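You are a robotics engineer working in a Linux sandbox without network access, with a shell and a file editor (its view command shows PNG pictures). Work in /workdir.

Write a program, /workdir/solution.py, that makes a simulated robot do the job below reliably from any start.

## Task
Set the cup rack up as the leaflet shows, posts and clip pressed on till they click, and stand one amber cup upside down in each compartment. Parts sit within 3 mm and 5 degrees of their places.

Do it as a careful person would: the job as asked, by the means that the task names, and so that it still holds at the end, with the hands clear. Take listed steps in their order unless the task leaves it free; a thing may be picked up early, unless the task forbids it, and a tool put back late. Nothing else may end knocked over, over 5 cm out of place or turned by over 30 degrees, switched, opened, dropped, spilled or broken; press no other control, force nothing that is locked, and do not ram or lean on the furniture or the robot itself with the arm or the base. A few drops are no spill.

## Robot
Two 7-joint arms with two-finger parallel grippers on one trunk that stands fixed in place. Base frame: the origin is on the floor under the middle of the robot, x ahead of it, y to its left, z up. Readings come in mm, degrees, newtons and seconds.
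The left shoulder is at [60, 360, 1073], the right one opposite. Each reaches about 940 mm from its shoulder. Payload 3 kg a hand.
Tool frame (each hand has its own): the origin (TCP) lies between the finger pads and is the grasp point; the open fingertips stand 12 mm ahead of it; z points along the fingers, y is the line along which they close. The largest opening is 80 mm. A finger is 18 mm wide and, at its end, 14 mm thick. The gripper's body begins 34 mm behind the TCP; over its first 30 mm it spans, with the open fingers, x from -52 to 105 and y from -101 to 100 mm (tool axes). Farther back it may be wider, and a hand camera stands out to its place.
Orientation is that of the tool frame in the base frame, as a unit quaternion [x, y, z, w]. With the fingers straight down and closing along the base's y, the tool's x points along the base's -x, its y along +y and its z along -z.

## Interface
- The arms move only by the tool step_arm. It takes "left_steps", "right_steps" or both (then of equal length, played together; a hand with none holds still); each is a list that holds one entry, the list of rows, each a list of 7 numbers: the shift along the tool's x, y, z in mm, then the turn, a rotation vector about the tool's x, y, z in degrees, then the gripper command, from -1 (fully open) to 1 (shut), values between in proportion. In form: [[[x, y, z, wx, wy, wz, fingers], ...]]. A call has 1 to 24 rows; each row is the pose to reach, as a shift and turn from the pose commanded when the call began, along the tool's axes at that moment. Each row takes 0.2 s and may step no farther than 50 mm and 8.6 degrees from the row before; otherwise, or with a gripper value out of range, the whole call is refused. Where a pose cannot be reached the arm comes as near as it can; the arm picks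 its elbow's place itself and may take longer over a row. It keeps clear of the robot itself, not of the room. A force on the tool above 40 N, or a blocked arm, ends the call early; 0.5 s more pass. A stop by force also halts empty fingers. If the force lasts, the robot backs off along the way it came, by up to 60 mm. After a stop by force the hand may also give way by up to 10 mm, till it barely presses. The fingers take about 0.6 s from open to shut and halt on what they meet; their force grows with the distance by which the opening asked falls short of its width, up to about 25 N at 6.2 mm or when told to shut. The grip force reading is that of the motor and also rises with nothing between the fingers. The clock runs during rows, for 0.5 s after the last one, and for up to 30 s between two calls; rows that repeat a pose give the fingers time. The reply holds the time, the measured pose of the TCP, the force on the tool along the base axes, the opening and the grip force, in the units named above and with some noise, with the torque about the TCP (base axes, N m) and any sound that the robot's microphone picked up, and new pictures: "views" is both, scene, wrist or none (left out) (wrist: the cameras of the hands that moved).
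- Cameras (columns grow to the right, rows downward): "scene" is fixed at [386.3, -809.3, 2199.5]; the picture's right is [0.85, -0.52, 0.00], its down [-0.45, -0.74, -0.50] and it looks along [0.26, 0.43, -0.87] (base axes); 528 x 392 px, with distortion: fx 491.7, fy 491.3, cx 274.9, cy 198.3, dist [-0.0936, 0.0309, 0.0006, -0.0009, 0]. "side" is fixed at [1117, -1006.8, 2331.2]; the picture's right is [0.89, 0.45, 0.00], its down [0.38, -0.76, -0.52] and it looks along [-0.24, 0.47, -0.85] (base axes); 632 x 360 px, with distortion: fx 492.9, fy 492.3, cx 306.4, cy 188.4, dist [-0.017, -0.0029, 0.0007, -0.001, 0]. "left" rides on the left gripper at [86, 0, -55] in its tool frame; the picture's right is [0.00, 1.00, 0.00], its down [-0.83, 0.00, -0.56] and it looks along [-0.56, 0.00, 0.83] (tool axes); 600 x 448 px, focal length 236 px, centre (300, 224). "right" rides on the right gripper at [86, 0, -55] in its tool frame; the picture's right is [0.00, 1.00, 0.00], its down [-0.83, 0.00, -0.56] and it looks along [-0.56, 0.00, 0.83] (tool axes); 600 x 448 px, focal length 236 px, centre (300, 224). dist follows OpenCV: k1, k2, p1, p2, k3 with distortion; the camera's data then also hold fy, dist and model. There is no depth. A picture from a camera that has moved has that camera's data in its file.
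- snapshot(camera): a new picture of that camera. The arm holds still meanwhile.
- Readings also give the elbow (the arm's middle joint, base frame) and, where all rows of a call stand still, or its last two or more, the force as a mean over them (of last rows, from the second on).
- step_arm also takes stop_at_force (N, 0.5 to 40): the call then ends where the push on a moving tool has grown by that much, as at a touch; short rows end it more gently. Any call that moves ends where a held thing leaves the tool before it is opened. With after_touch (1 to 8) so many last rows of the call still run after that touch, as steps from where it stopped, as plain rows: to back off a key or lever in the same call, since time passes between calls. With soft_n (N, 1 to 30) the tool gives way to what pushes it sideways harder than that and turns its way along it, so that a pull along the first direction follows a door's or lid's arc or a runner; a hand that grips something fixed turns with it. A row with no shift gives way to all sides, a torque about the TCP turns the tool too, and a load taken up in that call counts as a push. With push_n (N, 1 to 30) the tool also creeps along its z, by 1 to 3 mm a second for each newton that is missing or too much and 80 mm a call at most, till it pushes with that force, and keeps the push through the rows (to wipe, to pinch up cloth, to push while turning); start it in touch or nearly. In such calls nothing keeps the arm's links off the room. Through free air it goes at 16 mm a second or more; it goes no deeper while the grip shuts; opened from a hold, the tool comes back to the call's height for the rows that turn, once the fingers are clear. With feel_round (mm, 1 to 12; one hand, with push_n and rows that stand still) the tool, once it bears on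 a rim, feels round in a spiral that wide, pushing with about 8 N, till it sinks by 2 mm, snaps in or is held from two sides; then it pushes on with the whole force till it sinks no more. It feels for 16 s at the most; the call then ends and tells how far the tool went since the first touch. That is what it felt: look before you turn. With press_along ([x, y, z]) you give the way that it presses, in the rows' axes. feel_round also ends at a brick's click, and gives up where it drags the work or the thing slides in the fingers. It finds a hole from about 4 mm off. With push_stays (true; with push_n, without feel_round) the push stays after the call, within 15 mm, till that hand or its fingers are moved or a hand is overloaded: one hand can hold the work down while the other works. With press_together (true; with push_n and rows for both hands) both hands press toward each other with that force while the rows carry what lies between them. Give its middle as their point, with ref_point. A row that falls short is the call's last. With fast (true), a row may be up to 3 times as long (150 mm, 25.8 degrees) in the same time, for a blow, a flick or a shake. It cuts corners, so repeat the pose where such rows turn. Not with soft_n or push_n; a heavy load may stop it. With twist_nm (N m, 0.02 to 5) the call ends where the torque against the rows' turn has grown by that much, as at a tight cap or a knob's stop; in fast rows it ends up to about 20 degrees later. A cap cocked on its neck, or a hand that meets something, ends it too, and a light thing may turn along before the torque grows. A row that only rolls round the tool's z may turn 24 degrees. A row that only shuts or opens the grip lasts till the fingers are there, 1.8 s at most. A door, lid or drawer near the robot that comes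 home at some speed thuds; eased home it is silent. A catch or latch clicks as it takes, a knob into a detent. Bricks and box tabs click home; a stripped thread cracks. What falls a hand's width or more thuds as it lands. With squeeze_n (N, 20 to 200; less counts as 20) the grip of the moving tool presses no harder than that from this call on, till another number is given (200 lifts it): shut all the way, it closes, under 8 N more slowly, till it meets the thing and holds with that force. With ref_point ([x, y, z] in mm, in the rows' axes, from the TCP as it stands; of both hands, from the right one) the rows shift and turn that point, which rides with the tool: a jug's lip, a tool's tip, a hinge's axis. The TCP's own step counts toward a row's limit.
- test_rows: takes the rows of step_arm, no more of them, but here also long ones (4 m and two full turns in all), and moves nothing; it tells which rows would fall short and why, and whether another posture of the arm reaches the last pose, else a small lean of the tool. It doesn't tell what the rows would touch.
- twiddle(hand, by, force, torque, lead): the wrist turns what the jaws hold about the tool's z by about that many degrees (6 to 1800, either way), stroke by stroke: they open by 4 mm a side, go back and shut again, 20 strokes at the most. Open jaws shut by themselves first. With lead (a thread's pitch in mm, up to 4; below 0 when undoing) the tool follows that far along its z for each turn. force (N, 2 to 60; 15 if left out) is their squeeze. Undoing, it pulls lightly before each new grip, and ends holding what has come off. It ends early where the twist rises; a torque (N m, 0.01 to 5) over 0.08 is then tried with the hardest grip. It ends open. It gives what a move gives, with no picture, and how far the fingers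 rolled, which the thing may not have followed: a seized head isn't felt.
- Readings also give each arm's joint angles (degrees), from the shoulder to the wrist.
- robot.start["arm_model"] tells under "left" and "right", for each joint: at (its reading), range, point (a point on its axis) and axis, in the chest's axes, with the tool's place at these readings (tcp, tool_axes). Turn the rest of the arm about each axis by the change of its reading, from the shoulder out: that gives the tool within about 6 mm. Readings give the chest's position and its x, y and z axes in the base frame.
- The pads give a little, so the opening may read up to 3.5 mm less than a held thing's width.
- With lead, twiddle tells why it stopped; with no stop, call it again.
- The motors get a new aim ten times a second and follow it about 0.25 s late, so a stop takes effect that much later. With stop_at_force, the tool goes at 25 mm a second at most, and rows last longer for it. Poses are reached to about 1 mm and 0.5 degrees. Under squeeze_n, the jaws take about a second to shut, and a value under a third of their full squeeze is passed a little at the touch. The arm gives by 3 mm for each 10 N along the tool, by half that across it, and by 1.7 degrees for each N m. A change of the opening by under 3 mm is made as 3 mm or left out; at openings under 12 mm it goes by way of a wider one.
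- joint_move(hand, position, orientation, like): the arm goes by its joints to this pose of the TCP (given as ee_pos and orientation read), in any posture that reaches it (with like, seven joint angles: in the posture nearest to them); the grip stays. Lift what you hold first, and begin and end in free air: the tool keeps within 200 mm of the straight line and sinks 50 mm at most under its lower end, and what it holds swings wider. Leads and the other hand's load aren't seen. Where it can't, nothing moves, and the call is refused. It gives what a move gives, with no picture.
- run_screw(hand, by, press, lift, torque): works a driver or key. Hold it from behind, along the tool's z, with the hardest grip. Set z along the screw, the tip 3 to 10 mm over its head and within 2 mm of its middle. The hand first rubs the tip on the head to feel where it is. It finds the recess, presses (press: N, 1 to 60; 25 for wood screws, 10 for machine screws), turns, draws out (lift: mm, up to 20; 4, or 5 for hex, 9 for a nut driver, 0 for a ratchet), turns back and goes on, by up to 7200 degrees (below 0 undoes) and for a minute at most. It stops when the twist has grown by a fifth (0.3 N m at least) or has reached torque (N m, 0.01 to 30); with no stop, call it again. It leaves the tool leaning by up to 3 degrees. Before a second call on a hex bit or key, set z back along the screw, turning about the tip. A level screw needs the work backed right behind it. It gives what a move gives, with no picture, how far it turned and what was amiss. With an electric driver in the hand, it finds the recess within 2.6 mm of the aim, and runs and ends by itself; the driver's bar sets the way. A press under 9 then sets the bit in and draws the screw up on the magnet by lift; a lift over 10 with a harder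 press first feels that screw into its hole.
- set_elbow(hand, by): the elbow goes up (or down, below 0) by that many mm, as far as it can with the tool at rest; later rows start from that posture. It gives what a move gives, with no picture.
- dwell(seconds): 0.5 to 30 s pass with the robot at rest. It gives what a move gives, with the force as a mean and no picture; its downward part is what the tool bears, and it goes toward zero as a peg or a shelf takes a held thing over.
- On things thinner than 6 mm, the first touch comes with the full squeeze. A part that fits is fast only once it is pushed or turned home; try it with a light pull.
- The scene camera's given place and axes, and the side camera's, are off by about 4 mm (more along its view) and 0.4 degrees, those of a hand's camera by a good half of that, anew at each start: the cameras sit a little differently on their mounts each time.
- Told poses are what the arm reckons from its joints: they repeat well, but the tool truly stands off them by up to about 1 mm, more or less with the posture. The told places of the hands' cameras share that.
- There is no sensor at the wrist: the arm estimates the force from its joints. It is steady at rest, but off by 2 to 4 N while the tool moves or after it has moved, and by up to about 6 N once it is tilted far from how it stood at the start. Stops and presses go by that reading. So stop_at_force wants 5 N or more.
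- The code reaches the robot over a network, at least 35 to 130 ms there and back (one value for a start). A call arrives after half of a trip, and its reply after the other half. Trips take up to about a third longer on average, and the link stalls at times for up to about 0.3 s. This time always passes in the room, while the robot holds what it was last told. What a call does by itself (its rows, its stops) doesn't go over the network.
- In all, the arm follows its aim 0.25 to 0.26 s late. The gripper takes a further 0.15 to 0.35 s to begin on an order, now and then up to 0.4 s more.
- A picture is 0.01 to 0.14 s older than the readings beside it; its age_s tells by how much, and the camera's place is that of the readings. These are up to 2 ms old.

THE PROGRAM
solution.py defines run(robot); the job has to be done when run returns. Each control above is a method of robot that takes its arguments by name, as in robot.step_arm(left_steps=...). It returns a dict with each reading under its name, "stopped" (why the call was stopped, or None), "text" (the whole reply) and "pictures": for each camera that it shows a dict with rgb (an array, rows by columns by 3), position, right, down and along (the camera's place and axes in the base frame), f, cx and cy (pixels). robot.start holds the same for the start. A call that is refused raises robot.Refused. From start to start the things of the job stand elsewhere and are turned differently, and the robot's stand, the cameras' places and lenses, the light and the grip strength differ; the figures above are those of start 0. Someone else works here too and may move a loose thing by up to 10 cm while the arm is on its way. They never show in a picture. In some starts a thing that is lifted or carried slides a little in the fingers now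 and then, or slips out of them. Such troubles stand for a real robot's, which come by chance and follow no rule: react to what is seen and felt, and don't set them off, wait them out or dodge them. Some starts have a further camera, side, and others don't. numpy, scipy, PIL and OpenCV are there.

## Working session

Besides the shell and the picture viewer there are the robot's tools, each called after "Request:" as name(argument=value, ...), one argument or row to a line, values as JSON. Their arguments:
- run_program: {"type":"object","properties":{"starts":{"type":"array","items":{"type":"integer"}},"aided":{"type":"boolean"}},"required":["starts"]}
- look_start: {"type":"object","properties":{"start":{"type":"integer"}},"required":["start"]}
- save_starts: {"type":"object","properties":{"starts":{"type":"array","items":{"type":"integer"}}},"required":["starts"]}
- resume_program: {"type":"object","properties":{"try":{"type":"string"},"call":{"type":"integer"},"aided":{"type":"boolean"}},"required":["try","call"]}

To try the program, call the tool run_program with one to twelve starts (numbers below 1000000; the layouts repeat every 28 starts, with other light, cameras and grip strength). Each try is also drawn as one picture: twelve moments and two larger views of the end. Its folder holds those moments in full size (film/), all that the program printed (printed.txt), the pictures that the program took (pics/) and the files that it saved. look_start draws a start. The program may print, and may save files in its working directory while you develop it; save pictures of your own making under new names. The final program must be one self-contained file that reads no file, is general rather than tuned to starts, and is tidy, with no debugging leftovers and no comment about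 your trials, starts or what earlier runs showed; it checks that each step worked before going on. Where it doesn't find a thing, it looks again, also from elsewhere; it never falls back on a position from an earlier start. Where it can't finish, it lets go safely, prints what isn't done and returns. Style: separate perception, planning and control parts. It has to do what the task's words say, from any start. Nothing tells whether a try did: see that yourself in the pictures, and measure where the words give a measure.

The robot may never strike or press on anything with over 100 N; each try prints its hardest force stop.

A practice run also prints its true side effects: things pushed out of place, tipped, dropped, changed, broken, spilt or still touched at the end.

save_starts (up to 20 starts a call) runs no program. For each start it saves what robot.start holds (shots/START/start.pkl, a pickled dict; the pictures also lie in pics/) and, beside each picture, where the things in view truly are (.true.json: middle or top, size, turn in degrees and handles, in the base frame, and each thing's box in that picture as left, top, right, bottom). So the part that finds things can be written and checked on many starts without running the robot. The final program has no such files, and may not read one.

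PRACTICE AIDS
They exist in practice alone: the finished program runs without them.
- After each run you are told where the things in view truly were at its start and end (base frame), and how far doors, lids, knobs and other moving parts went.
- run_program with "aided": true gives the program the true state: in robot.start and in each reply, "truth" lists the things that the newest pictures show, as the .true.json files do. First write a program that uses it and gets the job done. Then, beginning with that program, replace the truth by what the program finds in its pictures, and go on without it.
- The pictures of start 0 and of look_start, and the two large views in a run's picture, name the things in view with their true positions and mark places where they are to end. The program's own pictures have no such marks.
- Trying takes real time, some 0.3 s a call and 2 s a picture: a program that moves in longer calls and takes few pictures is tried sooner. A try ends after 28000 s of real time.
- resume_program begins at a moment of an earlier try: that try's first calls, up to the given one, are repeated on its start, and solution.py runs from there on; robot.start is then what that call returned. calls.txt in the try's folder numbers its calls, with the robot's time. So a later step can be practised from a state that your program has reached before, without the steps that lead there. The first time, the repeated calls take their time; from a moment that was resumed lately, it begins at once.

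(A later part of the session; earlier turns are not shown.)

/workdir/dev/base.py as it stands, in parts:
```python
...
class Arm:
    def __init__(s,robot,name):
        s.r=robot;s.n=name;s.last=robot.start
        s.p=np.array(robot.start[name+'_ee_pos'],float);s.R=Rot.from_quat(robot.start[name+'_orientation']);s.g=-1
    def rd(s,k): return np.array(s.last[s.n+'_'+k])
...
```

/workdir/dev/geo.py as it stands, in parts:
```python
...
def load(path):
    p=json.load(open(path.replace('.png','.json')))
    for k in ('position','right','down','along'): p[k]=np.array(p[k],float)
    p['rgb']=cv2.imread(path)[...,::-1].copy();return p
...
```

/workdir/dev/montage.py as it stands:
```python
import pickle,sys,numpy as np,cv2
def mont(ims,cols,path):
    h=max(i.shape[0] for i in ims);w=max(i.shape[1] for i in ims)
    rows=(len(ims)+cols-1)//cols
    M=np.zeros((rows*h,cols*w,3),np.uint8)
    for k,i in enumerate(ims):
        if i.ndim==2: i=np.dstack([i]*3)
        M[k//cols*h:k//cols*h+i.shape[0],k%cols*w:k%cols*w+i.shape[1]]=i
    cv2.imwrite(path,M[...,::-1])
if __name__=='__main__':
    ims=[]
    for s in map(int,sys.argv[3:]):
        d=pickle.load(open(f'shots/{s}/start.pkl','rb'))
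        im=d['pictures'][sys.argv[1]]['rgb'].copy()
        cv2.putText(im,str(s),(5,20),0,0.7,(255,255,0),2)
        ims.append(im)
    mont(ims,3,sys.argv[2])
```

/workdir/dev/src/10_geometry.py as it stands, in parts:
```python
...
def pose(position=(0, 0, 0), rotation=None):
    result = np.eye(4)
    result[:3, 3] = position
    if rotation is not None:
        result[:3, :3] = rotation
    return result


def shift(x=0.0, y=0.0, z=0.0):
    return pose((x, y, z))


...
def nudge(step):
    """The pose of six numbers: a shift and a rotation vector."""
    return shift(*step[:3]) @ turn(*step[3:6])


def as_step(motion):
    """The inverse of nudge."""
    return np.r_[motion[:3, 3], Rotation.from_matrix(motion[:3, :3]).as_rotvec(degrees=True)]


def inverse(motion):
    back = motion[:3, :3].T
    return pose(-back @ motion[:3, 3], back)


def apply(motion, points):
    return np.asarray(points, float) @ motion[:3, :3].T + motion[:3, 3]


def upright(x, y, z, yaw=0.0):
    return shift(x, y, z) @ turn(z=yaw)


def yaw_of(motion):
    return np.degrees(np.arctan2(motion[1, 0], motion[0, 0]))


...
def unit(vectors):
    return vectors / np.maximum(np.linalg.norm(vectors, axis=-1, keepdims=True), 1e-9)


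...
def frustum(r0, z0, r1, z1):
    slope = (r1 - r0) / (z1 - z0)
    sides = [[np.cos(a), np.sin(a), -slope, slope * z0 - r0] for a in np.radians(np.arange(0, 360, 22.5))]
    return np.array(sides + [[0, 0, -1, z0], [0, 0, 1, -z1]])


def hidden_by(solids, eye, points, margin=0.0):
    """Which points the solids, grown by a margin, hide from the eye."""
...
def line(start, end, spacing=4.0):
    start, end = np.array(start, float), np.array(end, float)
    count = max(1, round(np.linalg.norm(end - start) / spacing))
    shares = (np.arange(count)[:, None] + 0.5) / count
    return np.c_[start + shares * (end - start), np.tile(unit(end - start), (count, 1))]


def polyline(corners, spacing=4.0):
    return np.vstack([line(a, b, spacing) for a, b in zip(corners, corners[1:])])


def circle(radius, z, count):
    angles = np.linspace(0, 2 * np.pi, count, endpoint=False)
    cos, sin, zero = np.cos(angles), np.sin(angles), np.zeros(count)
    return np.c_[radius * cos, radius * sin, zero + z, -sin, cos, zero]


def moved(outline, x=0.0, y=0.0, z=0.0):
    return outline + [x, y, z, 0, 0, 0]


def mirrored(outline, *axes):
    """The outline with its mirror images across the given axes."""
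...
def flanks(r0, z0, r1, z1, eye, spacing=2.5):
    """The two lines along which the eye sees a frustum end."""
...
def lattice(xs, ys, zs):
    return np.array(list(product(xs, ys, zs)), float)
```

View /workdir/dev/b.png

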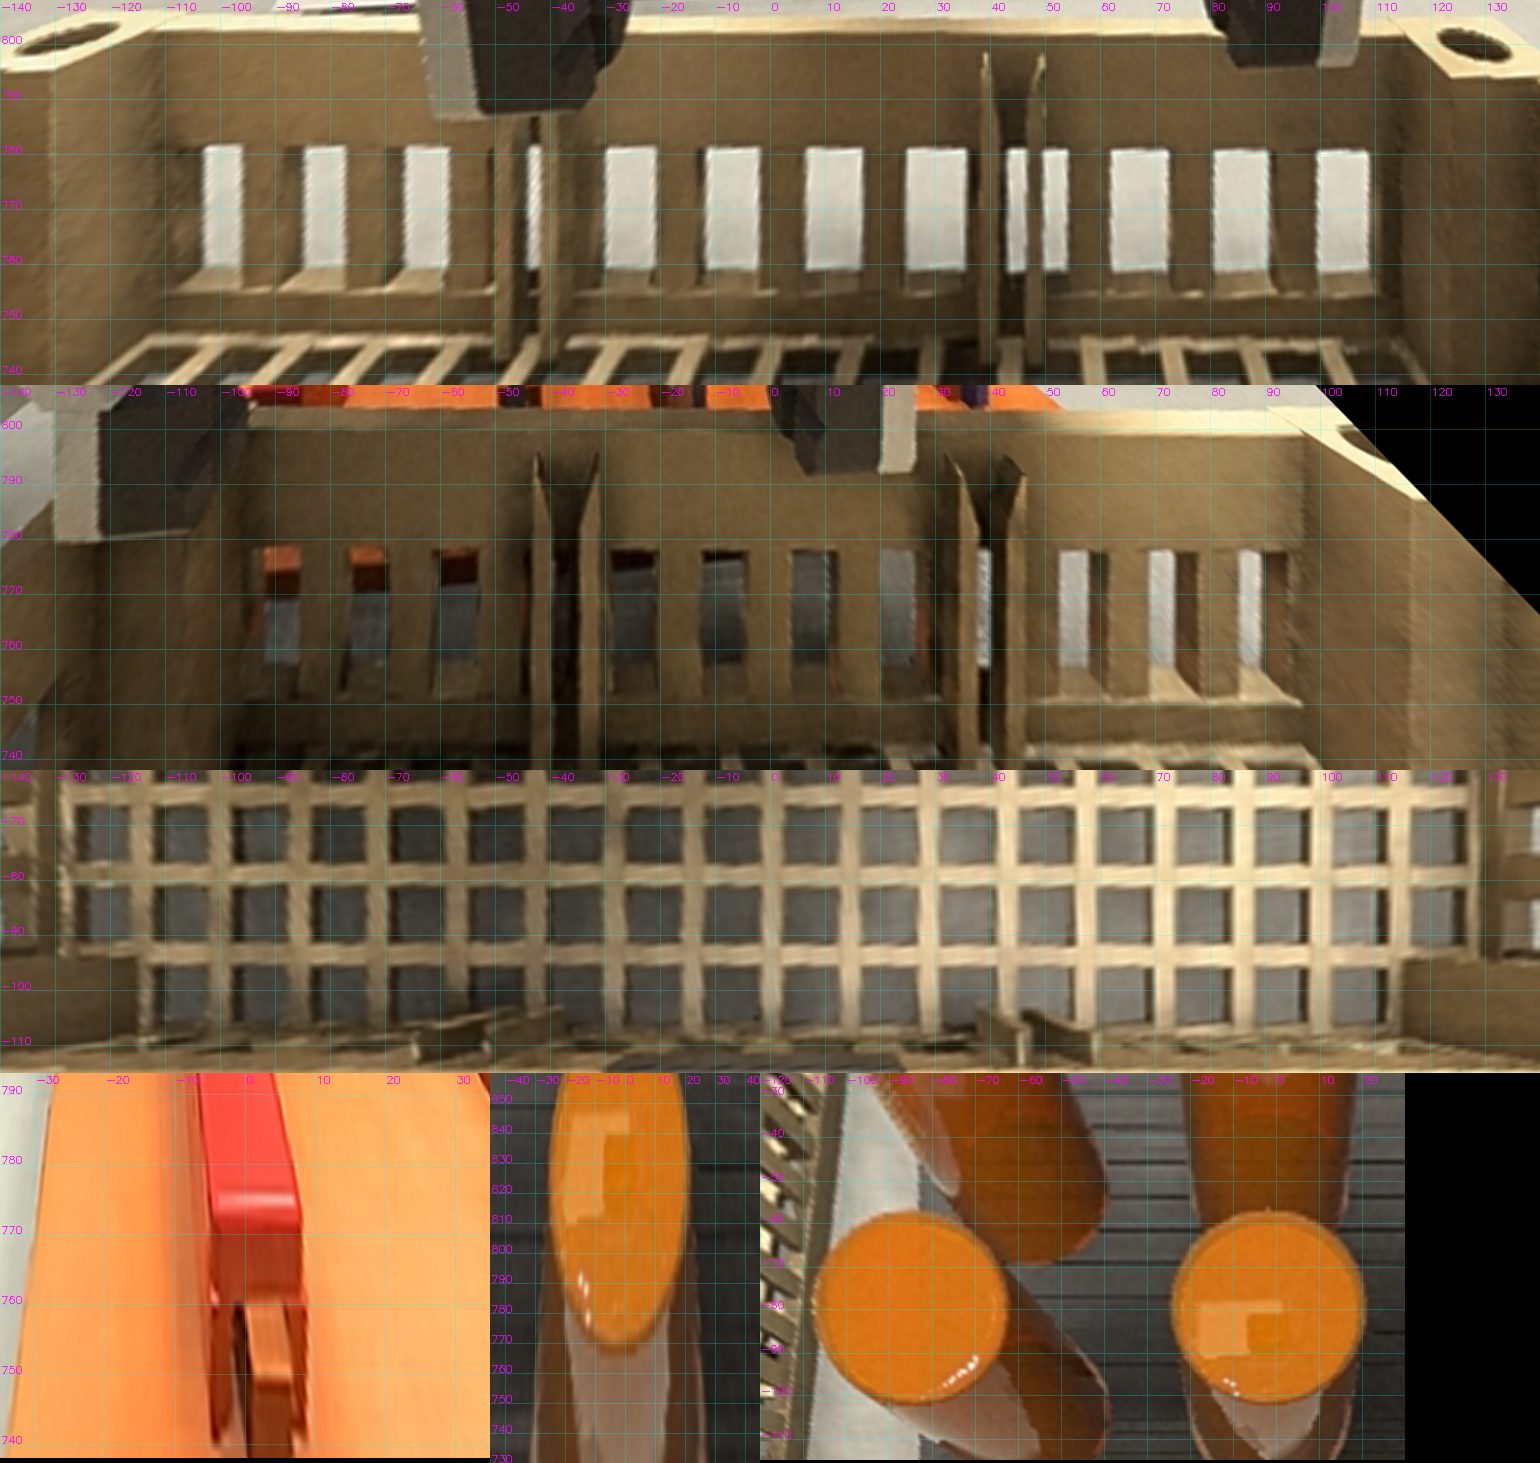

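```bash
cd /workdir/dev/src && cat > 20_shapes.py <<'E'
# ======================================================================================
# Shapes of the kit and of the hands
#
# A thing's origin is the middle of its foot and z is up. The x axes of the rack and the
# tray point away from their fronts; dividers and the clip are long along y.
# ======================================================================================

RACK_HALF = (115.0, 135.0)
RACK_WALL, RACK_FLOOR, RACK_HEIGHT = 6.0, 6.0, 62.0
CELL = (218 / 3, 258 / 3)
SOCKET = (105.0, 125.0)
TRAY_HALF, TRAY_HEIGHT = (135.0, 138.0), 8.0
DIVIDER_HEIGHT = 44.0
POST_PEG, POST_SHOULDER, POST_HEIGHT = 10.0, 55.0, 60.0
CLIP_LEGS, CLIP_HEIGHT = 16.0, 28.0
CUP_HEIGHT, MAT_HEIGHT = 92.0, 10.0


@dataclass(eq=False)
class Shape:
    name: str
    colour: str
    solids: list
    edges: np.ndarray
    body: np.ndarray = None
    rounds: tuple = ()
    width: float = 0.0
    height: float = 0.0

    def outline(self, eye):
        return np.vstack([self.edges] + [flanks(*section, eye) for section in self.rounds])


def rack_shape():
    (a, b), top = RACK_HALF, RACK_HEIGHT
    ia, ib = a - RACK_WALL, b - RACK_WALL
    quarter = [
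        polyline([(a, 0, top), (a, b, top), (0, b, top)], 3),
        polyline([(ia, 0, top), (ia, b - 20, top), (a - 20, b - 20, top), (a - 20, ib, top), (0, ib, top)], 3),
        moved(circle(5.6, top, 12), *SOCKET),
        line((a, b, 3), (a, b, top), 6),
    ]
    mesh_x, mesh_y = CELL[0] / 5, CELL[1] / 6
    for i, j, side in product(range(1, 8, 2), range(0, 9, 2), (-1, 1)):
        x, y = i * mesh_x, (j + 0.5) * mesh_y
        quarter.append([[x + side * (mesh_x / 2 - 2), y, RACK_FLOOR, 0, 1, 0],
                        [x, y + side * (mesh_y / 2 - 2), RACK_FLOOR, 1, 0, 0]])
    solids = [box((s * ia, s * a), (-b, b), (0, top)) for s in (-1, 1)]
    solids += [box((-a, a), (s * ib, s * b), (0, top)) for s in (-1, 1)]
    solids += [box((s * (a - 20), s * a), (t * (b - 20), t * b), (0, top)) for s in (-1, 1) for t in (-1, 1)]
    rim = mirrored(polyline([(a - 3, 20, top), (a - 3, b - 3, top), (0, b - 3, top)], 14), 0, 1)
    return Shape("rack", "tan", solids, mirrored(np.vstack(quarter), 0, 1), rim[:, :3], height=top)


def tray_shape():
    (a, b), top = TRAY_HALF, TRAY_HEIGHT
    edges = np.vstack([line((a, 0, top), (a, b - 14, top)), line((0, b, top), (a - 14, b, top))])
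    rim = mirrored(polyline([(a - 6, 0, top), (a - 6, b - 6, top), (0, b - 6, top)], 14), 0, 1)
    return Shape("tray", "orange", [box((-a, a), (-b, b), (0, top))], mirrored(edges, 0, 1), rim[:, :3], height=top)


def divider_shape(name, colour, half, cell, notches_up):
    top, notch = DIVIDER_HEIGHT, cell / 2
    profile = [(0, top), (notch - 4.8, top), (notch - 2.3, top - 4), (notch - 2.3, top / 2),
               (notch + 2.3, top / 2), (notch + 2.3, top - 4), (notch + 4.8, top), (half - 3, top),
               (half, top - 3), (half, 3), (half - 3, 0), (0, 0)]
    face = [polyline([(2, y, z if notches_up else top - z) for y, z in profile], 3)]
    angles = np.radians([0, 45, 90, 135, 180])
    arch = np.c_[np.zeros(5), 5.5 * np.cos(angles), 5.5 + 5.5 * np.sin(angles)]
    window = polyline([*arch, *-arch, arch[0]], 5)
    face += [moved(window, 2, y, top / 2) for y in (19, cell - 19, cell, cell + 19)]
    body = lattice([0], np.linspace(4 - half, half - 4, 20), (5, top - 5))
    return Shape(name, colour, [box((-2, 2), (-half, half), (0, top))], mirrored(np.vstack(face), 0, 1),
                 body, width=4.0, height=top)


def post_shape():
    rounds = ((4.8, 1.5, 4.8, POST_PEG), (9, POST_PEG, 9, POST_SHOULDER), (4.8, POST_SHOULDER, 4.8, POST_HEIGHT))
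    edges = np.vstack([circle(9, POST_PEG, 20), circle(9, POST_SHOULDER, 20), circle(4.8, POST_HEIGHT, 10)])
    return Shape("post", "green", [frustum(*section) for section in rounds], edges,
                 lattice((-4, 4), (-4, 4), np.linspace(15, 50, 6)), rounds, width=18.0, height=POST_HEIGHT)


def clip_shape():
    top = CLIP_HEIGHT
    edges = np.vstack([polyline([(6, 0, 0), (6, 20, 0), (6, 20, top), (6, 0, top)], 2),
                       line((0, 20, top), (6, 20, top), 2)])
    return Shape("clip", "red", [box((-6, 6), (-20, 20), (0, top))], mirrored(edges, 0, 1),
                 lattice((-3, 3), np.linspace(-16, 16, 5), (6, 15, 24)), width=12.0, height=top)


def cup_shape():
    rounds = ((28, 0, 22, CUP_HEIGHT),)
    edges = np.vstack([circle(28, 0, 48), circle(22, CUP_HEIGHT, 48)])
    body = np.vstack([circle(17, z, 8) for z in (10, 35, 60, 85)])[:, :3]
    return Shape("cup", "amber", [frustum(*rounds[0])], edges, body, rounds, width=46.0, height=CUP_HEIGHT)


RACK, TRAY, POST, CLIP, CUP = rack_shape(), tray_shape(), post_shape(), clip_shape(), cup_shape()
LONG_DIVIDER = divider_shape("long divider", "grey", 128.0, CELL[1], notches_up=True)
SHORT_DIVIDER = divider_shape("short divider", "blue", 108.0, CELL[0], notches_up=False)
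DIVIDERS = (LONG_DIVIDER, SHORT_DIVIDER)


def hand_solids(gap, with_camera=True):
    """The hand in its tool frame."""
    half = gap / 2
    solids = [box((-12, 12), (-101, 101), (-46, -34)), box((-19, 19), (-101, 101), (-112, -44)),
              box((-53, -28), (-24, 24), (-82, -41)), frustum(48, -270, 48, -105)]
    for s in (-1, 1):
        solids += [box((-9, 9), (s * half, s * (half + 14)), (-6, 12)),
                   box((-10, 10), (s * (half + 8), s * (half + 21)), (-16, -6)),
                   box((-11, 11), (s * (half + 11), s * (half + 27)), (-34, -15))]
    if with_camera:
        solids += [box((70, 112), (-15, 15), (-84, -46)), box((20, 80), (-10, 10), (-100, -66))]
    return solids


def pads_shape(gap):
    """The edges of the finger pads that a hand's own camera sees."""
    y = gap / 2
    edges = [line((8.75, y + 1, 11.5), (8.75, y + 8.5, 11.5), 0.8),
             line((8.75, y + 9.5, -5), (8.75, y + 9.5, 10.5), 1.2),
             line((-8.75, y + 1, -6), (-8.75, y + 7.5, -6), 0.8),
             line((-7.5, y + 8.7, -6), (7.5, y + 8.7, -6), 1.5)]
    return Shape("pads", "dark", [], mirrored(np.vstack(edges), 1))


E
cat > 30_vision.py <<'E'
# ======================================================================================
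# Perception: pictures, colours and the fitting of shapes to edges
# ======================================================================================

def ramp(values, low, high):
    return np.clip((values - low) / (high - low), 0, 1)


def sample(image, pixels):
    """The image at pixel positions of any array shape; zero outside it."""
    flat = np.clip(pixels.reshape(-1, 2), -9, 9999).astype(np.float32)
    padded = np.zeros((-(-max(len(flat), 1) // 512) * 512, 2), np.float32)
    padded[:len(flat)] = flat
    values = cv2.remap(image, padded.reshape(-1, 512, 2), None, cv2.INTER_LINEAR)
    return values.reshape(-1, *image.shape[2:])[:len(flat)].reshape(*pixels.shape[:-1], *image.shape[2:])


class View:
    """A picture of a hand camera, with the hands as they stood when it was taken."""

    def __init__(self, picture, side, hands, mount=np.eye(4), gains=(1, 1, 1)):
        axes = Rotation.from_matrix(np.array([picture[k] for k in ("right", "down", "along")], float).T)
        self.told = pose(picture["position"], axes.as_matrix())
        self.focal = picture["f"]
        self.centre = np.array([picture["cx"], picture["cy"]]) - 0.5
        self.side, self.hands = side, hands
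        self.tool, self.gap = hands[side]
        self.raw = np.asarray(picture["rgb"])[..., :3]
        self.correct(mount, gains)

    def correct(self, mount, gains):
        """Applies the camera's mounting error (a pose in the tool frame) and its white balance."""
        self.camera = self.tool @ mount @ inverse(self.tool) @ self.told
        self.eye = self.camera[:3, 3]
        self.rgb = cv2.GaussianBlur(self.raw.astype(np.float32) * np.float32(gains), (0, 0), 0.6)
        self._masks = {}

    def pixels(self, local):
        """Pixel positions of points in the camera's frame."""
        return local[..., :2] / np.maximum(local[..., 2:], 1e-3) * self.focal + self.centre

    def project(self, points):
        return self.pixels(apply(inverse(self.camera), points))

    def onto_level(self, pixels, z):
        """Where the rays through the pixels meet a level plane."""
        rays = np.c_[(pixels - self.centre) / self.focal, np.ones(len(pixels))] @ self.camera[:3, :3].T
        return self.eye + rays * (z - self.eye[2]) / np.minimum(rays[:, 2:], -1e-3)

    def framed(self, pixels, border=4):
        return np.all((pixels > border) & (pixels < np.array(self.raw.shape[1::-1]) - 1 - border), axis=-1)

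    def sees(self, points, others=()):
        """Which points lie in the picture and behind neither a hand nor another (shape, pose)."""
        seen = self.framed(self.project(points))
        screens = [(hand_solids(gap, side != self.side), tool, 1.5 if side == self.side else 4.0)
                   for side, (tool, gap) in self.hands.items()]
        for solids, place, margin in screens + [(shape.solids, place, 1.0) for shape, place in others]:
            back = inverse(place)
            seen[seen] = ~hidden_by(solids, apply(back, self.eye), apply(back, points[seen]), margin)
        return seen

    def mask(self, colour):
        """How well each pixel has a colour, from 0 to 1."""
        if colour not in self._masks:
            self._masks[colour] = colour_mask(self.rgb, colour).astype(np.float32)
        return self._masks[colour]


def colour_mask(rgb, colour):
    hue, saturation, value = cv2.split(cv2.cvtColor(rgb, cv2.COLOR_RGB2HSV))
    hue = np.where(hue > 320, hue - 360, hue)
    if colour == "dark":
        return 1 - ramp(value, 70, 110)
    if colour == "grey":
        return 1 - ramp(saturation, 0.5, 0.7)
    hues, least = {"tan": ((24, 32, 58, 75), 0.14), "orange": ((6, 12, 32, 38), 0.45),
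                   "amber": ((4, 10, 34, 40), 0.55), "red": ((-25, -15, 7, 12), 0.35),
                   "green": ((65, 85, 160, 175), 0.25), "blue": ((195, 205, 255, 285), 0.22)}[colour]
    fit = ramp(hue, *hues[:2]) * (1 - ramp(hue, *hues[2:])) * ramp(saturation, least, least + 0.12)
    if colour == "tan":
        fit *= 1 - ramp(saturation, 0.62, 0.78)
    return fit * ramp(value, 12, 30)


def colour_share(views, shape, place, others=()):
    """The share of a shape's visible body that has its colour, and the share that is visible."""
    points = apply(place, shape.body)
    values = [sample(view.mask(shape.colour), view.project(points[view.sees(points, others)])) for view in views]
    seen = max(len(v) for v in values) / len(points)
    return (float(np.concatenate(values).mean()) if seen else 0.0), seen


PROFILE_STEP = 0.5


@dataclass
class Sighting:
    """A shape in a view. `place` gives its pose for the unknowns of a fit."""
    view: View
    shape: Shape
    place: callable
    others: tuple = ()
    screened: bool = True

    def profiles(self, unknowns, reach):
        """Edge strength across each visible edge, within `reach` pixels, and how the edge moves with the unknowns."""
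        view, place = self.view, self.place(unknowns)
        eye = apply(inverse(place), view.eye)
        outline = self.shape.outline(eye)
        outline = outline[~hidden_by(self.shape.solids, eye, outline[:, :3], -0.25 - 0.012 * self.shape.width)]
        if self.screened:
            outline = outline[view.sees(apply(place, outline[:, :3]), self.others)]
        points = outline[:, :3]
        pixels = view.project(apply(place, points))
        along = unit(view.project(apply(place, points + 0.1 * outline[:, 3:])) - pixels)
        across = along[:, ::-1] * [-1, 1]
        slopes = np.zeros((len(points), len(unknowns)))
        for k, step in enumerate(0.01 * np.eye(len(unknowns))):
            slopes[:, k] = ((view.project(apply(self.place(unknowns + step), points)) - pixels) * across).sum(1) / 0.01

        offsets = np.arange(-reach - 2, reach + 2.01, PROFILE_STEP)
        spots = pixels[:, None] + offsets[:, None] * across[:, None]
        before, middle, after = (sample(view.rgb, spots + t * along[:, None]) for t in (-1, 0, 1))
        colours = (before + middle + after) / 3
        rise = np.linalg.norm(colours[:, 5:-3] - colours[:, 3:-5], axis=2)
        drift = np.linalg.norm(after - before, axis=2)[:, 4:-4] / 2
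        floor = 5 + 0.06 * colours[:, 4:-4].mean(axis=2)
        strength = rise ** 2 / (rise ** 2 + floor ** 2 + 4 * drift ** 2)
        tinted = sample(view.mask(self.shape.colour), spots)
        strength *= 0.25 + 0.75 * np.maximum(tinted[:, :-8], tinted[:, 8:])
        strength *= view.framed(spots[:, 4:-4], 2)
        return rise, strength * (rise >= maximum_filter1d(rise, 7, axis=1)), slopes


@dataclass
class Fit:
    unknowns: np.ndarray
    support: float
    edges: int
    doubt: np.ndarray


def search_edges(peaks, slopes, spans, reach):
    """The change of the unknowns, within their spans, that lays the most edges on those seen."""
    thin = max(1, len(peaks) // 300)
    peaks, slopes = peaks[::thin], slopes[::thin]
    pace = np.maximum(np.sqrt(np.mean(slopes ** 2, axis=0)), 1e-6)
    counts = np.minimum(np.ceil(spans * pace / 0.7), 11).astype(int)
    grid = np.stack(np.meshgrid(*[np.linspace(-s, s, 2 * n + 1) for s, n in zip(spans, counts)]), -1)
    grid = grid.reshape(-1, len(spans))
    blur = max(0.7, 0.8 * np.max(spans * pace / np.maximum(counts, 1))) / PROFILE_STEP
    wide = np.pad(peaks, ((0, 0), (12, 12)))
    wide = np.max([np.roll(wide, k, axis=1) * np.exp(-0.5 * (k / blur) ** 2) for k in range(-10, 11)], axis=0)
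    columns = np.clip(np.rint((grid @ slopes.T + reach) / PROFILE_STEP) + 12, 0, wide.shape[1] - 1).astype(int)
    scores = wide[np.arange(len(peaks)), columns].mean(axis=1)
    scores -= 0.01 * ((grid / np.maximum(spans, 1e-6)) ** 2).sum(axis=1)
    return grid[np.argmax(scores)]


def fit_edges(sightings, spread, spans=None):
    """Fits the unknowns, expected within `spread` of zero, so that the shapes' edges meet those seen.

    With `spans`, the unknowns are first searched that far to either side.
    """
    spread = np.asarray(spread, float)
    unknowns = np.zeros(len(spread))

    def measure(reach):
        return [np.vstack(part) for part in zip(*(s.profiles(unknowns, reach) for s in sightings))]

    slopes = measure(1)[2]
    if len(slopes) < 10:
        return Fit(unknowns, 0.0, 0, spread)
    if spans is not None:
        spans = np.asarray(spans, float)
        reach = int(np.clip(np.percentile(np.abs(slopes) @ spans, 90), 4, 45))
        unknowns = search_edges(*measure(reach)[1:], spans, reach)

    reach, support, normal = 4, 0.0, np.diag(spread ** -2.0)
    for tolerances in ((1.5, 1.2, 0.9), (0.8, 0.6, 0.5, 0.5)):
        rise, peaks, slopes = measure(reach)
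        if len(slopes) < 10:
            return Fit(unknowns, 0.0, 0, spread)
        bend = np.minimum(rise[:, :-2] - 2 * rise[:, 1:-1] + rise[:, 2:], -1e-6)
        fraction = np.clip(0.5 * (rise[:, :-2] - rise[:, 2:]) / bend, -0.5, 0.5)
        found = (np.arange(1, rise.shape[1] - 1) + fraction) * PROFILE_STEP - reach
        change, rows = np.zeros(len(spread)), np.arange(len(slopes))
        for tolerance in tolerances:
            weights = peaks[:, 1:-1] * np.exp(-0.5 * ((found - (slopes @ change)[:, None]) / tolerance) ** 2)
            best = weights.argmax(axis=1)
            weighted = slopes.T * weights[rows, best]
            normal = weighted @ slopes + np.diag(spread ** -2.0)
            change = np.linalg.solve(normal, weighted @ found[rows, best] - unknowns / spread ** 2)
            support = float(weights[rows, best].mean())
        unknowns = unknowns + change
    return Fit(unknowns, support, len(slopes), np.sqrt(np.diag(np.linalg.inv(normal))))


def fit_pose(views, shape, guess, spread, spans=None, others=(), pivot=None):
    """Refines a pose by a shift and turn in the frame `pivot` (by default the thing's own)."""
    pivot = guess if pivot is None else pivot
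    rest = inverse(pivot) @ guess

    def place(step):
        return pivot @ nudge(step) @ rest

    fit = fit_edges([Sighting(view, shape, place, others) for view in views], spread, spans)
    return place(fit.unknowns), fit


def pads_sighting(view):
    """The view's own finger pads, for a fit whose first six unknowns move the camera in the tool frame."""
    return Sighting(view, pads_shape(view.gap), lambda x: view.tool @ inverse(nudge(x)), screened=False)


E
cd .. && cat > lib.py <<'E'
import glob,sys,pickle,json,time
for f in sorted(glob.glob('/workdir/dev/src/[1-8]*.py')): exec(compile(open(f).read(),f,'exec'))
from montage import mont
def shot(s,side):
    d=pickle.load(open(f'/workdir/shots/{s}/start.pkl','rb'))
    hands={h:(pose(d[h+'_ee_pos'],Rotation.from_quat(d[h+'_orientation']).as_matrix()),d[h+'_finger_gap']) for h in('left','right')}
    return View(d['pictures'][side],side,hands)
def truth(s): return json.load(open(f'/workdir/shots/{s}/pics/000_scene.true.json'))['things']
def draw(view,items,sc=2,crop=None,others=(),label=None):
    im=cv2.resize(view.raw,None,fx=sc,fy=sc,interpolation=cv2.INTER_CUBIC)
    cols=[(0,255,255),(255,0,255),(255,255,0),(0,255,0)]
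    for k,(sh,pl) in enumerate(items):
        eye=apply(inverse(pl),view.eye);o=sh.outline(eye);o=o[~hidden_by(sh.solids,eye,o[:,:3],-0.25-0.012*sh.width)]
        P=apply(pl,o[:,:3])
        if sh.name!='pads': P=P[view.sees(P,others)]
        for u in (view.project(P)+.5)*sc-.5: cv2.circle(im,(int(u[0]*16),int(u[1]*16)),12,cols[k%4],-1,cv2.LINE_AA,4)
    if crop is not None:
        c=view.project(np.array(crop[0],float))*sc;w,h=crop[1:]
        im=cv2.getRectSubPix(im,(w,h),(float(round(c[0])),float(round(c[1]))))
    im=im[::-1,::-1].copy()
    if label: cv2.putText(im,str(label),(3,14),0,0.5,(255,255,0),1)
    return im
np.set_printoptions(precision=2,suppress=True,linewidth=170)
E
cat > t1.py <<'E'
from lib import *
X=[];res=[]
for s in range(18):
  for side in ('left','right'):
    v=shot(s,side)
    sg=pads_sighting(v)
    f=fit_edges([sg],[5,5,5,.01,.01,.01],[7,7,7,0,0,0])
    X.append(f.unknowns[:3])
    rise,pk,sl=sg.profiles(f.unknowns,3)
    res.append((pk.argmax(1)*.5-3))
    if s<6: print(s,side,f.unknowns[:3],round(f.support,2),f.doubt[:3],as_step(inverse(v.tool)@v.told))
X=np.array(X);print(X.mean(0),X.std(0));print(np.median(res,0))
T=np.array([(inverse(shot(s,h).tool)@shot(s,h).told)[:3,3] for s in range(18) for h in ('left','right')]);print(T.mean(0),T.std(0),(T+X).mean(0),(T+X).std(0))
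E
python3 t1.py
```

```text
0 left [-1.8  -0.12 -0.96] 0.62 [0.13 0.07 0.08] [ 86.2    0.1  -54.3  -26.82 -26.74  86.99]
0 right [ 1.18 -1.71 -1.69] 0.61 [0.14 0.07 0.09] [ 85.19   0.1  -54.77 -26.78 -26.69  86.97]
1 left [-1.1  -0.39 -0.37] 0.52 [0.14 0.07 0.09] [ 85.8   -0.7  -54.3  -26.84 -26.78  87.11]
1 right [-1.27 -0.1   0.89] 0.42 [0.14 0.09 0.19] [ 85.9    0.43 -54.7  -26.82 -26.7   87.04]
2 left [-0.04  0.08 -3.04] 0.65 [0.13 0.07 0.09] [ 86.2   -0.2  -54.2  -26.82 -26.73  87.18]
2 right [ 0.12 -0.24  1.24] 0.51 [0.14 0.09 0.15] [ 84.7    0.1  -54.9  -26.82 -26.78  87.17]
3 left [-3.68  0.3   2.9 ] 0.65 [0.12 0.07 0.07] [ 85.9    0.5  -54.3  -26.76 -26.86  87.04]
3 right [-2.04  2.86  2.43] 0.43 [0.15 0.07 0.09] [ 85.5   -0.5  -54.7  -26.77 -26.94  87.03]
4 left [6.24 4.46 2.42] 0.32 [0.19 0.1  0.14] [ 85.99   0.03 -54.57 -26.8  -26.73  86.99]
4 right [-2.46 -3.08  3.08] 0.54 [0.14 0.09 0.11] [ 85.1   -0.43 -54.8  -26.83 -26.71  87.  ]
5 left [ 0.35  0.03 -0.04] 0.54 [0.14 0.07 0.09] [ 85.1    0.49 -54.1  -26.85 -26.87  87.11]
5 right [-2.4  -0.1   1.01] 0.62 [0.13 0.07 0.08] [ 86.3   -0.57 -54.6  -26.81 -26.85  87.02]
[ 0.38 -0.29 -0.69] [3.15 2.04 2.81]
[ 2.25  2.5   2.25  2.    2.5   2.25  3.    2.75  3.    0.    0.    0.    0.    0.    0.    0.    0.    0.    0.    0.   -0.5  -2.    0.    0.    0.    0.25  0.5   0.5
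  0.5   0.5   0.    0.    0.    0.    0.    0.    0.    0.    0.    0.   -2.25 -2.   -1.25 -2.5  -2.25 -1.5  -1.75 -1.75 -1.75  0.    0.    0.    0.    0.    0.    0.
  0.    0.    0.    0.    0.5   1.    0.    0.    0.   -0.5  -0.5  -0.5  -0.5  -0.5   0.    0.    0.    0.    0.    0.    0.    0.5   0.    0.  ]
[ 85.66  -0.02 -54.56] [0.57 0.49 0.28] [ 86.04  -0.31 -55.25] [3.13 1.89 2.8 ]
```

```bash
cd /workdir/dev && python3 - <<'E'
import re
s=open('src/20_shapes.py').read()
s=s.replace("line((8.75, y + 1, 11.5), (8.75, y + 8.5, 11.5), 0.8)","line((6.5, y + 1, 11.5), (6.5, y + 8.5, 11.5), 0.8)")
s=s.replace("line((8.75, y + 9.5, -5), (8.75, y + 9.5, 10.5), 1.2)","line((8.75, y + 9.5, -5), (8.75, y + 9.5, 8), 1.2),\n             line((-8.75, y, -5.5), (-8.75, y, 0), 1.0)")
open('src/20_shapes.py','w').write(s)
E
cat >> lib.py <<'E'
def oldview(path,gap=80):
    p=json.load(open(path[:-4]+'.json'));p['rgb']=cv2.imread(path)[...,::-1].copy();side=path.split('_')[-1][:-4]
    v0=shot(0,side);rel=inverse(v0.tool)@v0.told
    cam=pose(p['position'],Rotation.from_matrix(np.array([p[k] for k in('right','down','along')]).T).as_matrix())
    return View(p,side,{side:(cam@inverse(rel),gap)})
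def resid(sg,x,reach=3):
    rise,pk,sl=sg.profiles(x,reach)
    bend = np.minimum(rise[:, :-2] - 2 * rise[:, 1:-1] + rise[:, 2:], -1e-6)
    fr = np.clip(0.5 * (rise[:, :-2] - rise[:, 2:]) / bend, -0.5, 0.5)
    found = (np.arange(1, rise.shape[1] - 1) + fr) * .5 - reach
    w=pk[:,1:-1]*np.exp(-.5*(found/1.5)**2);b=w.argmax(1);r=np.arange(len(b))
    return found[r,b],w[r,b]
E
cat > t1.py <<'E'
from lib import *
X=[];res=[];ims=[]
for s in range(18):
  for side in ('left','right'):
    v=shot(s,side)
    sg=pads_sighting(v)
    f=fit_edges([sg],[5,5,5,.01,.01,.01],[7,7,7,0,0,0])
    X.append([*f.unknowns[:3],f.support]);res.append(resid(sg,f.unknowns)[0])
X=np.array(X);print(X[:2]);print(np.sort(X[:,3]));g=X[:,3]>.55;print(X[g].mean(0),X[g].std(0));print(np.median(np.array(res)[g],0).reshape(2,-1))
# hand-eye from the rack alone
views=[oldview(p) for p in sorted(glob.glob('../runs/004_start0/pics/*_right.png'))[1:-1]]
G=upright(769,-124,740,-6)
for v in views:
    t=time.time();P,f=fit_pose([v],RACK,G,[5,5,5,.5,.5,2],[5,5,0,0,0,1.5]);print(as_step(P),round(f.support,2),f.edges,round(time.time()-t,2))
M=np.eye(4)
for it in range(3):
    S=[Sighting(v,RACK,lambda x,v=v:v.tool@inverse(nudge(x))@inverse(v.tool)@G@nudge(x[6:])) for v in views]
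    f=fit_edges(S,[5,5,5,.5,.5,.5,5,5,5,.2,.2,2],[3,3,3]+[0]*9 if it==0 else None)
    M=nudge(f.unknowns)@M;G=G@nudge(f.unknowns[6:])
    for v in views:v.correct(M,(1,1,1))
    print(as_step(M),as_step(G),f.support,f.doubt[:6])
for v in views:
    P,f=fit_pose([v],RACK,G,[5,5,5,.5,.5,2]);fp=fit_edges([pads_sighting(v)],[5,5,5,.01,.01,.01],[4,4,4,0,0,0]);print(as_step(inverse(G)@P),round(f.support,2),fp.unknowns[:3],round(fp.support,2))
E
python3 t1.py
```

```text
[[-1.79 -0.13 -0.92  0.7 ]
 [ 1.17 -1.7  -1.64  0.61]]
[0.46 0.47 0.47 0.5  0.52 0.53 0.53 0.53 0.54 0.54 0.54 0.55 0.56 0.56 0.57 0.58 0.58 0.59 0.59 0.6  0.61 0.61 0.61 0.62 0.63 0.64 0.64 0.65 0.65 0.66 0.68 0.68 0.69
 0.7  0.71 0.71]
[-0.23 -0.33 -0.47  0.63] [2.53 1.07 2.8  0.05]
[[ 1.35  1.32  1.34  1.25  1.26  1.26  1.17  1.14  1.08  0.12  0.1   0.2   0.15  0.07  0.06  0.02  0.02 -0.03 -0.04 -0.08  0.41  0.42  0.42  0.33  0.32  0.31  0.02
   0.1   0.07  0.13  0.22  0.24  0.34  0.42 -0.21 -0.19 -0.18 -0.22 -0.19 -0.23 -0.22 -0.2  -0.24 -0.2 ]
 [-1.22 -1.43 -1.36 -1.14 -1.33 -1.34 -1.32 -1.06 -1.21 -0.16 -0.11 -0.07 -0.14 -0.12 -0.05 -0.04 -0.03 -0.05  0.02  0.11 -0.42 -0.38 -0.42 -0.37 -0.32 -0.34 -0.02
  -0.02 -0.1  -0.16 -0.2  -0.29 -0.35 -0.38  0.15  0.2   0.24  0.27  0.3   0.29  0.24  0.31  0.29  0.35]]
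[ 770.5  -122.38  739.37    0.26    0.03   -6.24] 0.71 869 0.04
[ 770.11 -123.05  739.27    0.27   -0.04   -6.3 ] 0.72 863 0.05
[ 770.36 -123.06  739.53    0.29    0.04   -6.26] 0.59 764 0.04
[ 770.65 -123.22  739.36    0.26   -0.02   -6.24] 0.76 471 0.04
[ 770.41 -123.49  739.44    0.26   -0.12   -6.2 ] 0.71 407 0.04
[ 771.36 -125.69  739.11   -0.25   -0.26   -6.25] 0.56 355 0.05
[ 768.32 -124.52  739.07   -0.07    0.23   -6.26] 0.6 317 0.04
[ 769.67 -123.47  739.54    0.25    0.04   -6.32] 0.7 391 0.04
[ 769.46 -123.66  738.93    0.25    0.04   -6.37] 0.68 517 0.06
[ 768.22 -124.08  738.79    0.16    0.17   -6.24] 0.65 488 0.04
[ 0.54 -1.29 -1.61  0.28  0.06  0.07] [ 769.81 -125.1   740.91    0.      0.01   -6.3 ] 0.6324183312157617 [0.03 0.04 0.08 0.01 0.01 0.01]
[ 0.54 -1.28 -1.61  0.28  0.06  0.07] [ 769.82 -125.1   740.91    0.      0.01   -6.3 ] 0.6361305691623689 [0.03 0.04 0.08 0.01 0.01 0.01]
[ 0.54 -1.28 -1.61  0.28  0.06  0.07] [ 769.82 -125.1   740.91    0.      0.01   -6.3 ] 0.6358631523722744 [0.03 0.04 0.08 0.01 0.01 0.01]
[-0.1   0.3  -0.02 -0.01  0.06 -0.01] 0.71 [ 0.55 -0.32 -0.05] 0.67
[ 0.03 -0.08  0.03 -0.01 -0.01  0.  ] 0.72 [ 0.59 -0.31 -0.05] 0.67
[-0.15  0.12  0.15 -0.01  0.08 -0.04] 0.61 [ 0.6  -0.31 -0.01] 0.61
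[ 0.19  0.22  0.07 -0.03  0.01 -0.02] 0.75 [ 0.5  -0.28 -0.1 ] 0.69
[-0.23  0.02 -0.1  -0.   -0.09 -0.03] 0.71 [ 0.53 -0.29 -0.06] 0.64
[-0.07 -0.   -0.18 -0.13 -0.06 -0.  ] 0.57 [ 0.56 -0.28 -0.05] 0.62
[ 0.09 -0.07  0.01 -0.1  -0.05 -0.04] 0.6 [ 0.52 -0.28 -0.06] 0.61
[-0.06 -0.07 -0.31 -0.04  0.07  0.06] 0.7 [ 0.62 -0.31 -0.03] 0.64
[-0.09 -0.26 -0.34 -0.03  0.07  0.01] 0.68 [ 0.57 -0.28 -0.06] 0.6
[ 0.01  0.11  0.01  0.09 -0.1  -0.02] 0.65 [ 0.52 -0.26 -0.03] 0.61
```

```bash
cd /workdir/dev && python3 - <<'E'
s=open('src/20_shapes.py').read()
s=s.replace("line((6.5, y + 1, 11.5), (6.5, y + 8.5, 11.5), 0.8)","line((5.6, y + 1, 11.4), (5.6, y + 8.5, 11.4), 0.8)")
s=s.replace("line((-8.75, y + 1, -6), (-8.75, y + 7.5, -6), 0.8)","line((-8.75, y + 1, -6), (-8.75, y + 7.5, -6.15), 0.8)")
open('src/20_shapes.py','w').write(s)
E
cat > src/40_finding.py <<'E'
# ======================================================================================
# Perception: finding things
# ======================================================================================

TABLE_HEIGHT = 740.0
WORK_AREA = ((560.0, 1040.0), (-700.0, 500.0))
ON_LEVEL = (6, 6, 1.5, 0.15, 0.15, 3)


def white_gains(view, level):
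    """Channel gains that turn the bare table top grey."""
    points = lattice(*[np.arange(*span, 12) for span in WORK_AREA], [level])
    colours = sample(view.raw.astype(np.float32), view.project(points[view.sees(points)]))
    bright, dim = colours.max(axis=1), colours.min(axis=1)
    plain = colours[(dim > 0.75 * bright) & (bright > 90) & (bright < 245)]
    if len(plain) < 30:
        return np.ones(3)
    middle = np.median(plain / plain.mean(axis=1, keepdims=True), axis=0)
    return 1 / middle


def rim_scores(views, shape, poses):
    """For level poses (x, y, z, yaw): how much the shape's rim has its colour while its surroundings have not."""
    half = np.abs(shape.body[:, :2]).max(axis=0)
    rim = shape.body[::2]
    around = rim * [*(1 + 24 / half), 1]
    cos, sin = np.cos(np.radians(poses[:, 3:])), np.sin(np.radians(poses[:, 3:]))
    scores = np.zeros(len(poses))
    for points, weight in ((rim, 1.0), (around, -0.8)):
        x, y, z = points.T
        world = np.stack([cos * x - sin * y, sin * x + cos * y, 0 * cos + z], -1) + poses[:, None, :3]
        for view in views:
            mask = cv2.GaussianBlur(view.mask(shape.colour), (0, 0), 2.0)
            scores += weight * sample(mask, view.project(world)).mean(axis=1)
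    return scores


def find_level_thing(views, shape, level, others=(), yaws=np.arange(-42, 43, 6.0)):
    """Searches the work area for the rack or the tray. Returns its pose and the fit."""
    xs, ys = [np.arange(low + 70, high - 70, 14) for low, high in WORK_AREA]
    poses = np.array(list(product(xs, ys, [level], yaws)))
    scores = rim_scores(views, shape, poses)
    peaks = np.flatnonzero(scores >= maximum_filter(scores.reshape(len(xs), len(ys), -1), 3).ravel())
    fine = np.array(list(product(np.arange(-12, 13, 3), np.arange(-12, 13, 3), [0], np.arange(-6, 6.1, 1.5))))
    results = []
    for peak in peaks[np.argsort(-scores[peaks])[:3]]:
        near = poses[peak] + fine
        guess = upright(*near[np.argmax(rim_scores(views, shape, near))])
        for spans in ((14, 14, 0, 0, 0, 4), (4, 4, 0, 0, 0, 1.5)):
            guess, fit = fit_pose(views, shape, guess, ON_LEVEL, spans, others)
        results.append((guess, fit))
    return max(results, key=lambda result: result[1].support * min(1, result[1].edges / 100))


def calibrate_mount(views, rack):
    """The mounting error of one hand's camera, from its finger pads and the level rack in its views."""
    def seen_rack(view):
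        return lambda x: view.tool @ inverse(nudge(x)) @ inverse(view.tool) @ rack @ nudge(x[6:])

    sightings = [pads_sighting(view) for view in views] * 2 + [Sighting(v, RACK, seen_rack(v)) for v in views]
    fit = fit_edges(sightings, (2, 2, 2, 0.4, 0.4, 0.4, 5, 5, 5, 0.001, 0.001, 2))
    return nudge(fit.unknowns), rack @ nudge(fit.unknowns[6:])


def shift_of_mount(views):
    """A first estimate of a camera's mounting error, from the finger pads alone."""
    fit = fit_edges([pads_sighting(view) for view in views], (5, 5, 5, 0.01, 0.01, 0.01), (9, 6, 9, 0, 0, 0))
    return nudge(fit.unknowns)


E
cat > t2.py <<'E'
from lib import *
X=[];res=[]
for s in range(18):
  for side in ('left','right'):
    v=shot(s,side);sg=pads_sighting(v);x=as_step(shift_of_mount([v]));X.append(x[:3]);res.append(resid(sg,x)[0])
print(np.mean(X,0),np.std(X,0),np.median(res,0)[:44])
ims=[];rel=[];TR=[]
for s in range(18):
    if s in(7,12):continue
    v=shot(s,'left');g=white_gains(v,740);M=shift_of_mount([v]);v.correct(M,g)
    t=time.time();R,f=find_level_thing([v],RACK,740);dt=time.time()-t
    m,R=calibrate_mount([v],upright(*R[:3,3],yaw_of(R)));M=m@M;v.correct(M,g)
    T,ft=find_level_thing([v],TRAY,740)
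    tr=truth(s);d=tr[1]
    Ds=[fit_pose([v],DIVIDERS[k//2],upright(*tr[1+k]['centre'][:2],748,d['yaw']+90),(5,5,1,.1,.1,2),(3,3,0,0,0,1)) for k in range(4)]
    Ps=[fit_pose([v],POST,Ds[0][0]@shift(-62,y),(5,5,1,.1,.1,.01),(4,4,0,0,0,0)) for y in (113,63,13,-37)]
    C=fit_pose([v],CLIP,Ds[0][0]@shift(-62,-100),(5,5,1,.1,.1,1),(6,6,0,0,0,0))
    rel.append([as_step(inverse(T)@p[0])[[0,1,2,5]] for p in Ds+Ps+[C]])
    print(s,g,as_step(M),(R[:3,3]-tr[0]['centre']+[0,0,31]),round(yaw_of(R)-tr[0]['yaw']-90,1),round(f.support,2),round(ft.support,2),np.array([p[1].support for p in Ds+Ps[:1]+[C]]))
    if s in (1,10,11,13): ims.append(draw(v,[(TRAY,T)]+[(DIVIDERS[k//2],Ds[k][0]) for k in (0,2)]+[(POST,p[0]) for p in Ps]+[(CLIP,C[0])],3,(T[:3,3],750,520)))
print(np.median(rel,0),np.std(rel,0).max(0),dt)
mont(ims,2,'a.png')
E
python3 t2.py
```

```text
[-0.29 -0.05 -0.59] [2.35 1.52 2.64] [ 0.08  0.01  0.07 -0.01 -0.07  0.01 -0.03 -0.07 -0.17  0.04  0.05  0.07  0.05 -0.02 -0.02 -0.05 -0.06 -0.13 -0.12 -0.18  0.29  0.34  0.32  0.31  0.33  0.26  0.34  0.32
  0.23  0.23  0.39  0.41  0.46  0.41 -0.06 -0.08 -0.07 -0.05 -0.08 -0.13 -0.04 -0.06 -0.08 -0.06]
0 [0.97 0.97 1.07] [-1.89 -0.08 -0.97  0.01  0.04  0.2 ] [21.36 -2.01 -0.25] -0.3 0.27 0.5 [0.62 0.5  0.31 0.5  0.55 0.49]
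1 [1.02 0.98 1.  ] [-1.14 -0.39 -0.36 -0.01  0.13  0.  ] [-0.27  0.82  1.09] 0.1 0.54 0.5 [0.7  0.53 0.43 0.51 0.49 0.3 ]
2 [0.94 0.98 1.08] [-0.04  0.01 -3.02 -0.04 -0.26 -0.26] [-0.37  0.51  0.68] 0.3 0.61 0.51 [0.51 0.49 0.23 0.33 0.41 0.41]
3 [1.03 0.98 0.99] [-3.77  0.3   2.9  -0.02  0.44  0.13] [-6.37  0.8  -0.76] 0.0 0.37 0.51 [0.56 0.56 0.35 0.53 0.43 0.45]
4 [0.98 0.98 1.04] [-1.72 -0.59  6.61 -0.2   0.08  0.1 ] [-0.16  0.23  0.85] -0.1 0.55 0.56 [0.64 0.56 0.34 0.42 0.55 0.41]
5 [0.98 0.98 1.04] [ 0.26 -0.09 -0.05 -0.04 -0.01 -0.47] [ 0.94 -0.5   0.71] 0.0 0.64 0.51 [0.55 0.55 0.3  0.36 0.51 0.33]
6 [0.98 0.97 1.05] [ 0.48  0.47 -2.5  -0.15  0.09 -0.08] [-1.31 -0.99 -0.21] 0.1 0.52 0.52 [0.63 0.66 0.29 0.41 0.52 0.47]
8 [1.03 0.98 0.99] [-3.44 -2.03 -2.64  0.18  0.01  0.13] [ 0.95  0.17 -0.03] 0.6 0.67 0.51 [0.66 0.66 0.39 0.46 0.51 0.3 ]
9 [0.98 0.99 1.04] [-2.42 -1.34 -1.09 -0.07 -0.19  0.09] [-36.85  79.88   0.49] -0.2 0.19 0.59 [0.65 0.58 0.4  0.43 0.46 0.4 ]
10 [0.95 0.99 1.07] [-1.58  0.82 -0.23  0.15 -0.06 -0.29] [-35.55   6.33   0.65] 0.3 0.33 0.53 [0.46 0.57 0.23 0.26 0.37 0.36]
11 [0.95 0.98 1.07] [-1.14 -1.22 -2.28  0.06  0.01  0.4 ] [ -1.19 -38.15  -0.19] 0.5 0.36 0.53 [0.6  0.49 0.32 0.35 0.45 0.38]
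13 [1.01 0.98 1.02] [-2.04  1.89  1.56 -0.31  0.07 -0.21] [ 0.14 -0.64  0.49] 0.5 0.35 0.33 [0.5  0.48 0.24 0.38 0.37 0.27]
14 [0.94 0.99 1.09] [-2.28  0.76  2.67 -0.33 -0.04  0.01] [ 0.59  5.04 -0.98] -0.1 0.39 0.57 [0.61 0.65 0.31 0.39 0.5  0.4 ]
15 [0.99 0.98 1.03] [ 0.22  1.18 -0.05  0.09 -0.26 -0.4 ] [-28.52   7.69   0.18] -0.1 0.24 0.5 [0.62 0.68 0.32 0.39 0.47 0.43]
16 [1.01 0.98 1.01] [ 4.92  1.82 -4.87 -0.03  0.12 -0.12] [-1.23  0.32 -1.81] -0.4 0.59 0.5 [0.56 0.58 0.34 0.3  0.43 0.29]
17 [0.99 0.97 1.04] [-3.08 -0.56  2.83 -0.26  0.08  0.  ] [ 0.76  0.54 -1.21] 0.3 0.44 0.46 [0.54 0.42 0.34 0.43 0.38 0.29]
[[ -32.54    1.01    3.62    0.01]
 [  15.44    0.97    3.6    -0.02]
 [  63.62    0.87    3.56   -0.12]
 [ 111.69    0.9     3.64   -0.07]
 [ -94.61  113.5     3.3     0.01]
 [ -94.45   63.36    3.39    0.01]
 [ -94.41   13.25    3.42    0.01]
 [ -94.26  -36.71    3.51    0.01]
 [ -94.08 -101.05    3.86    0.02]] [115.54 172.24   0.9    9.99] 0.3522953987121582
```

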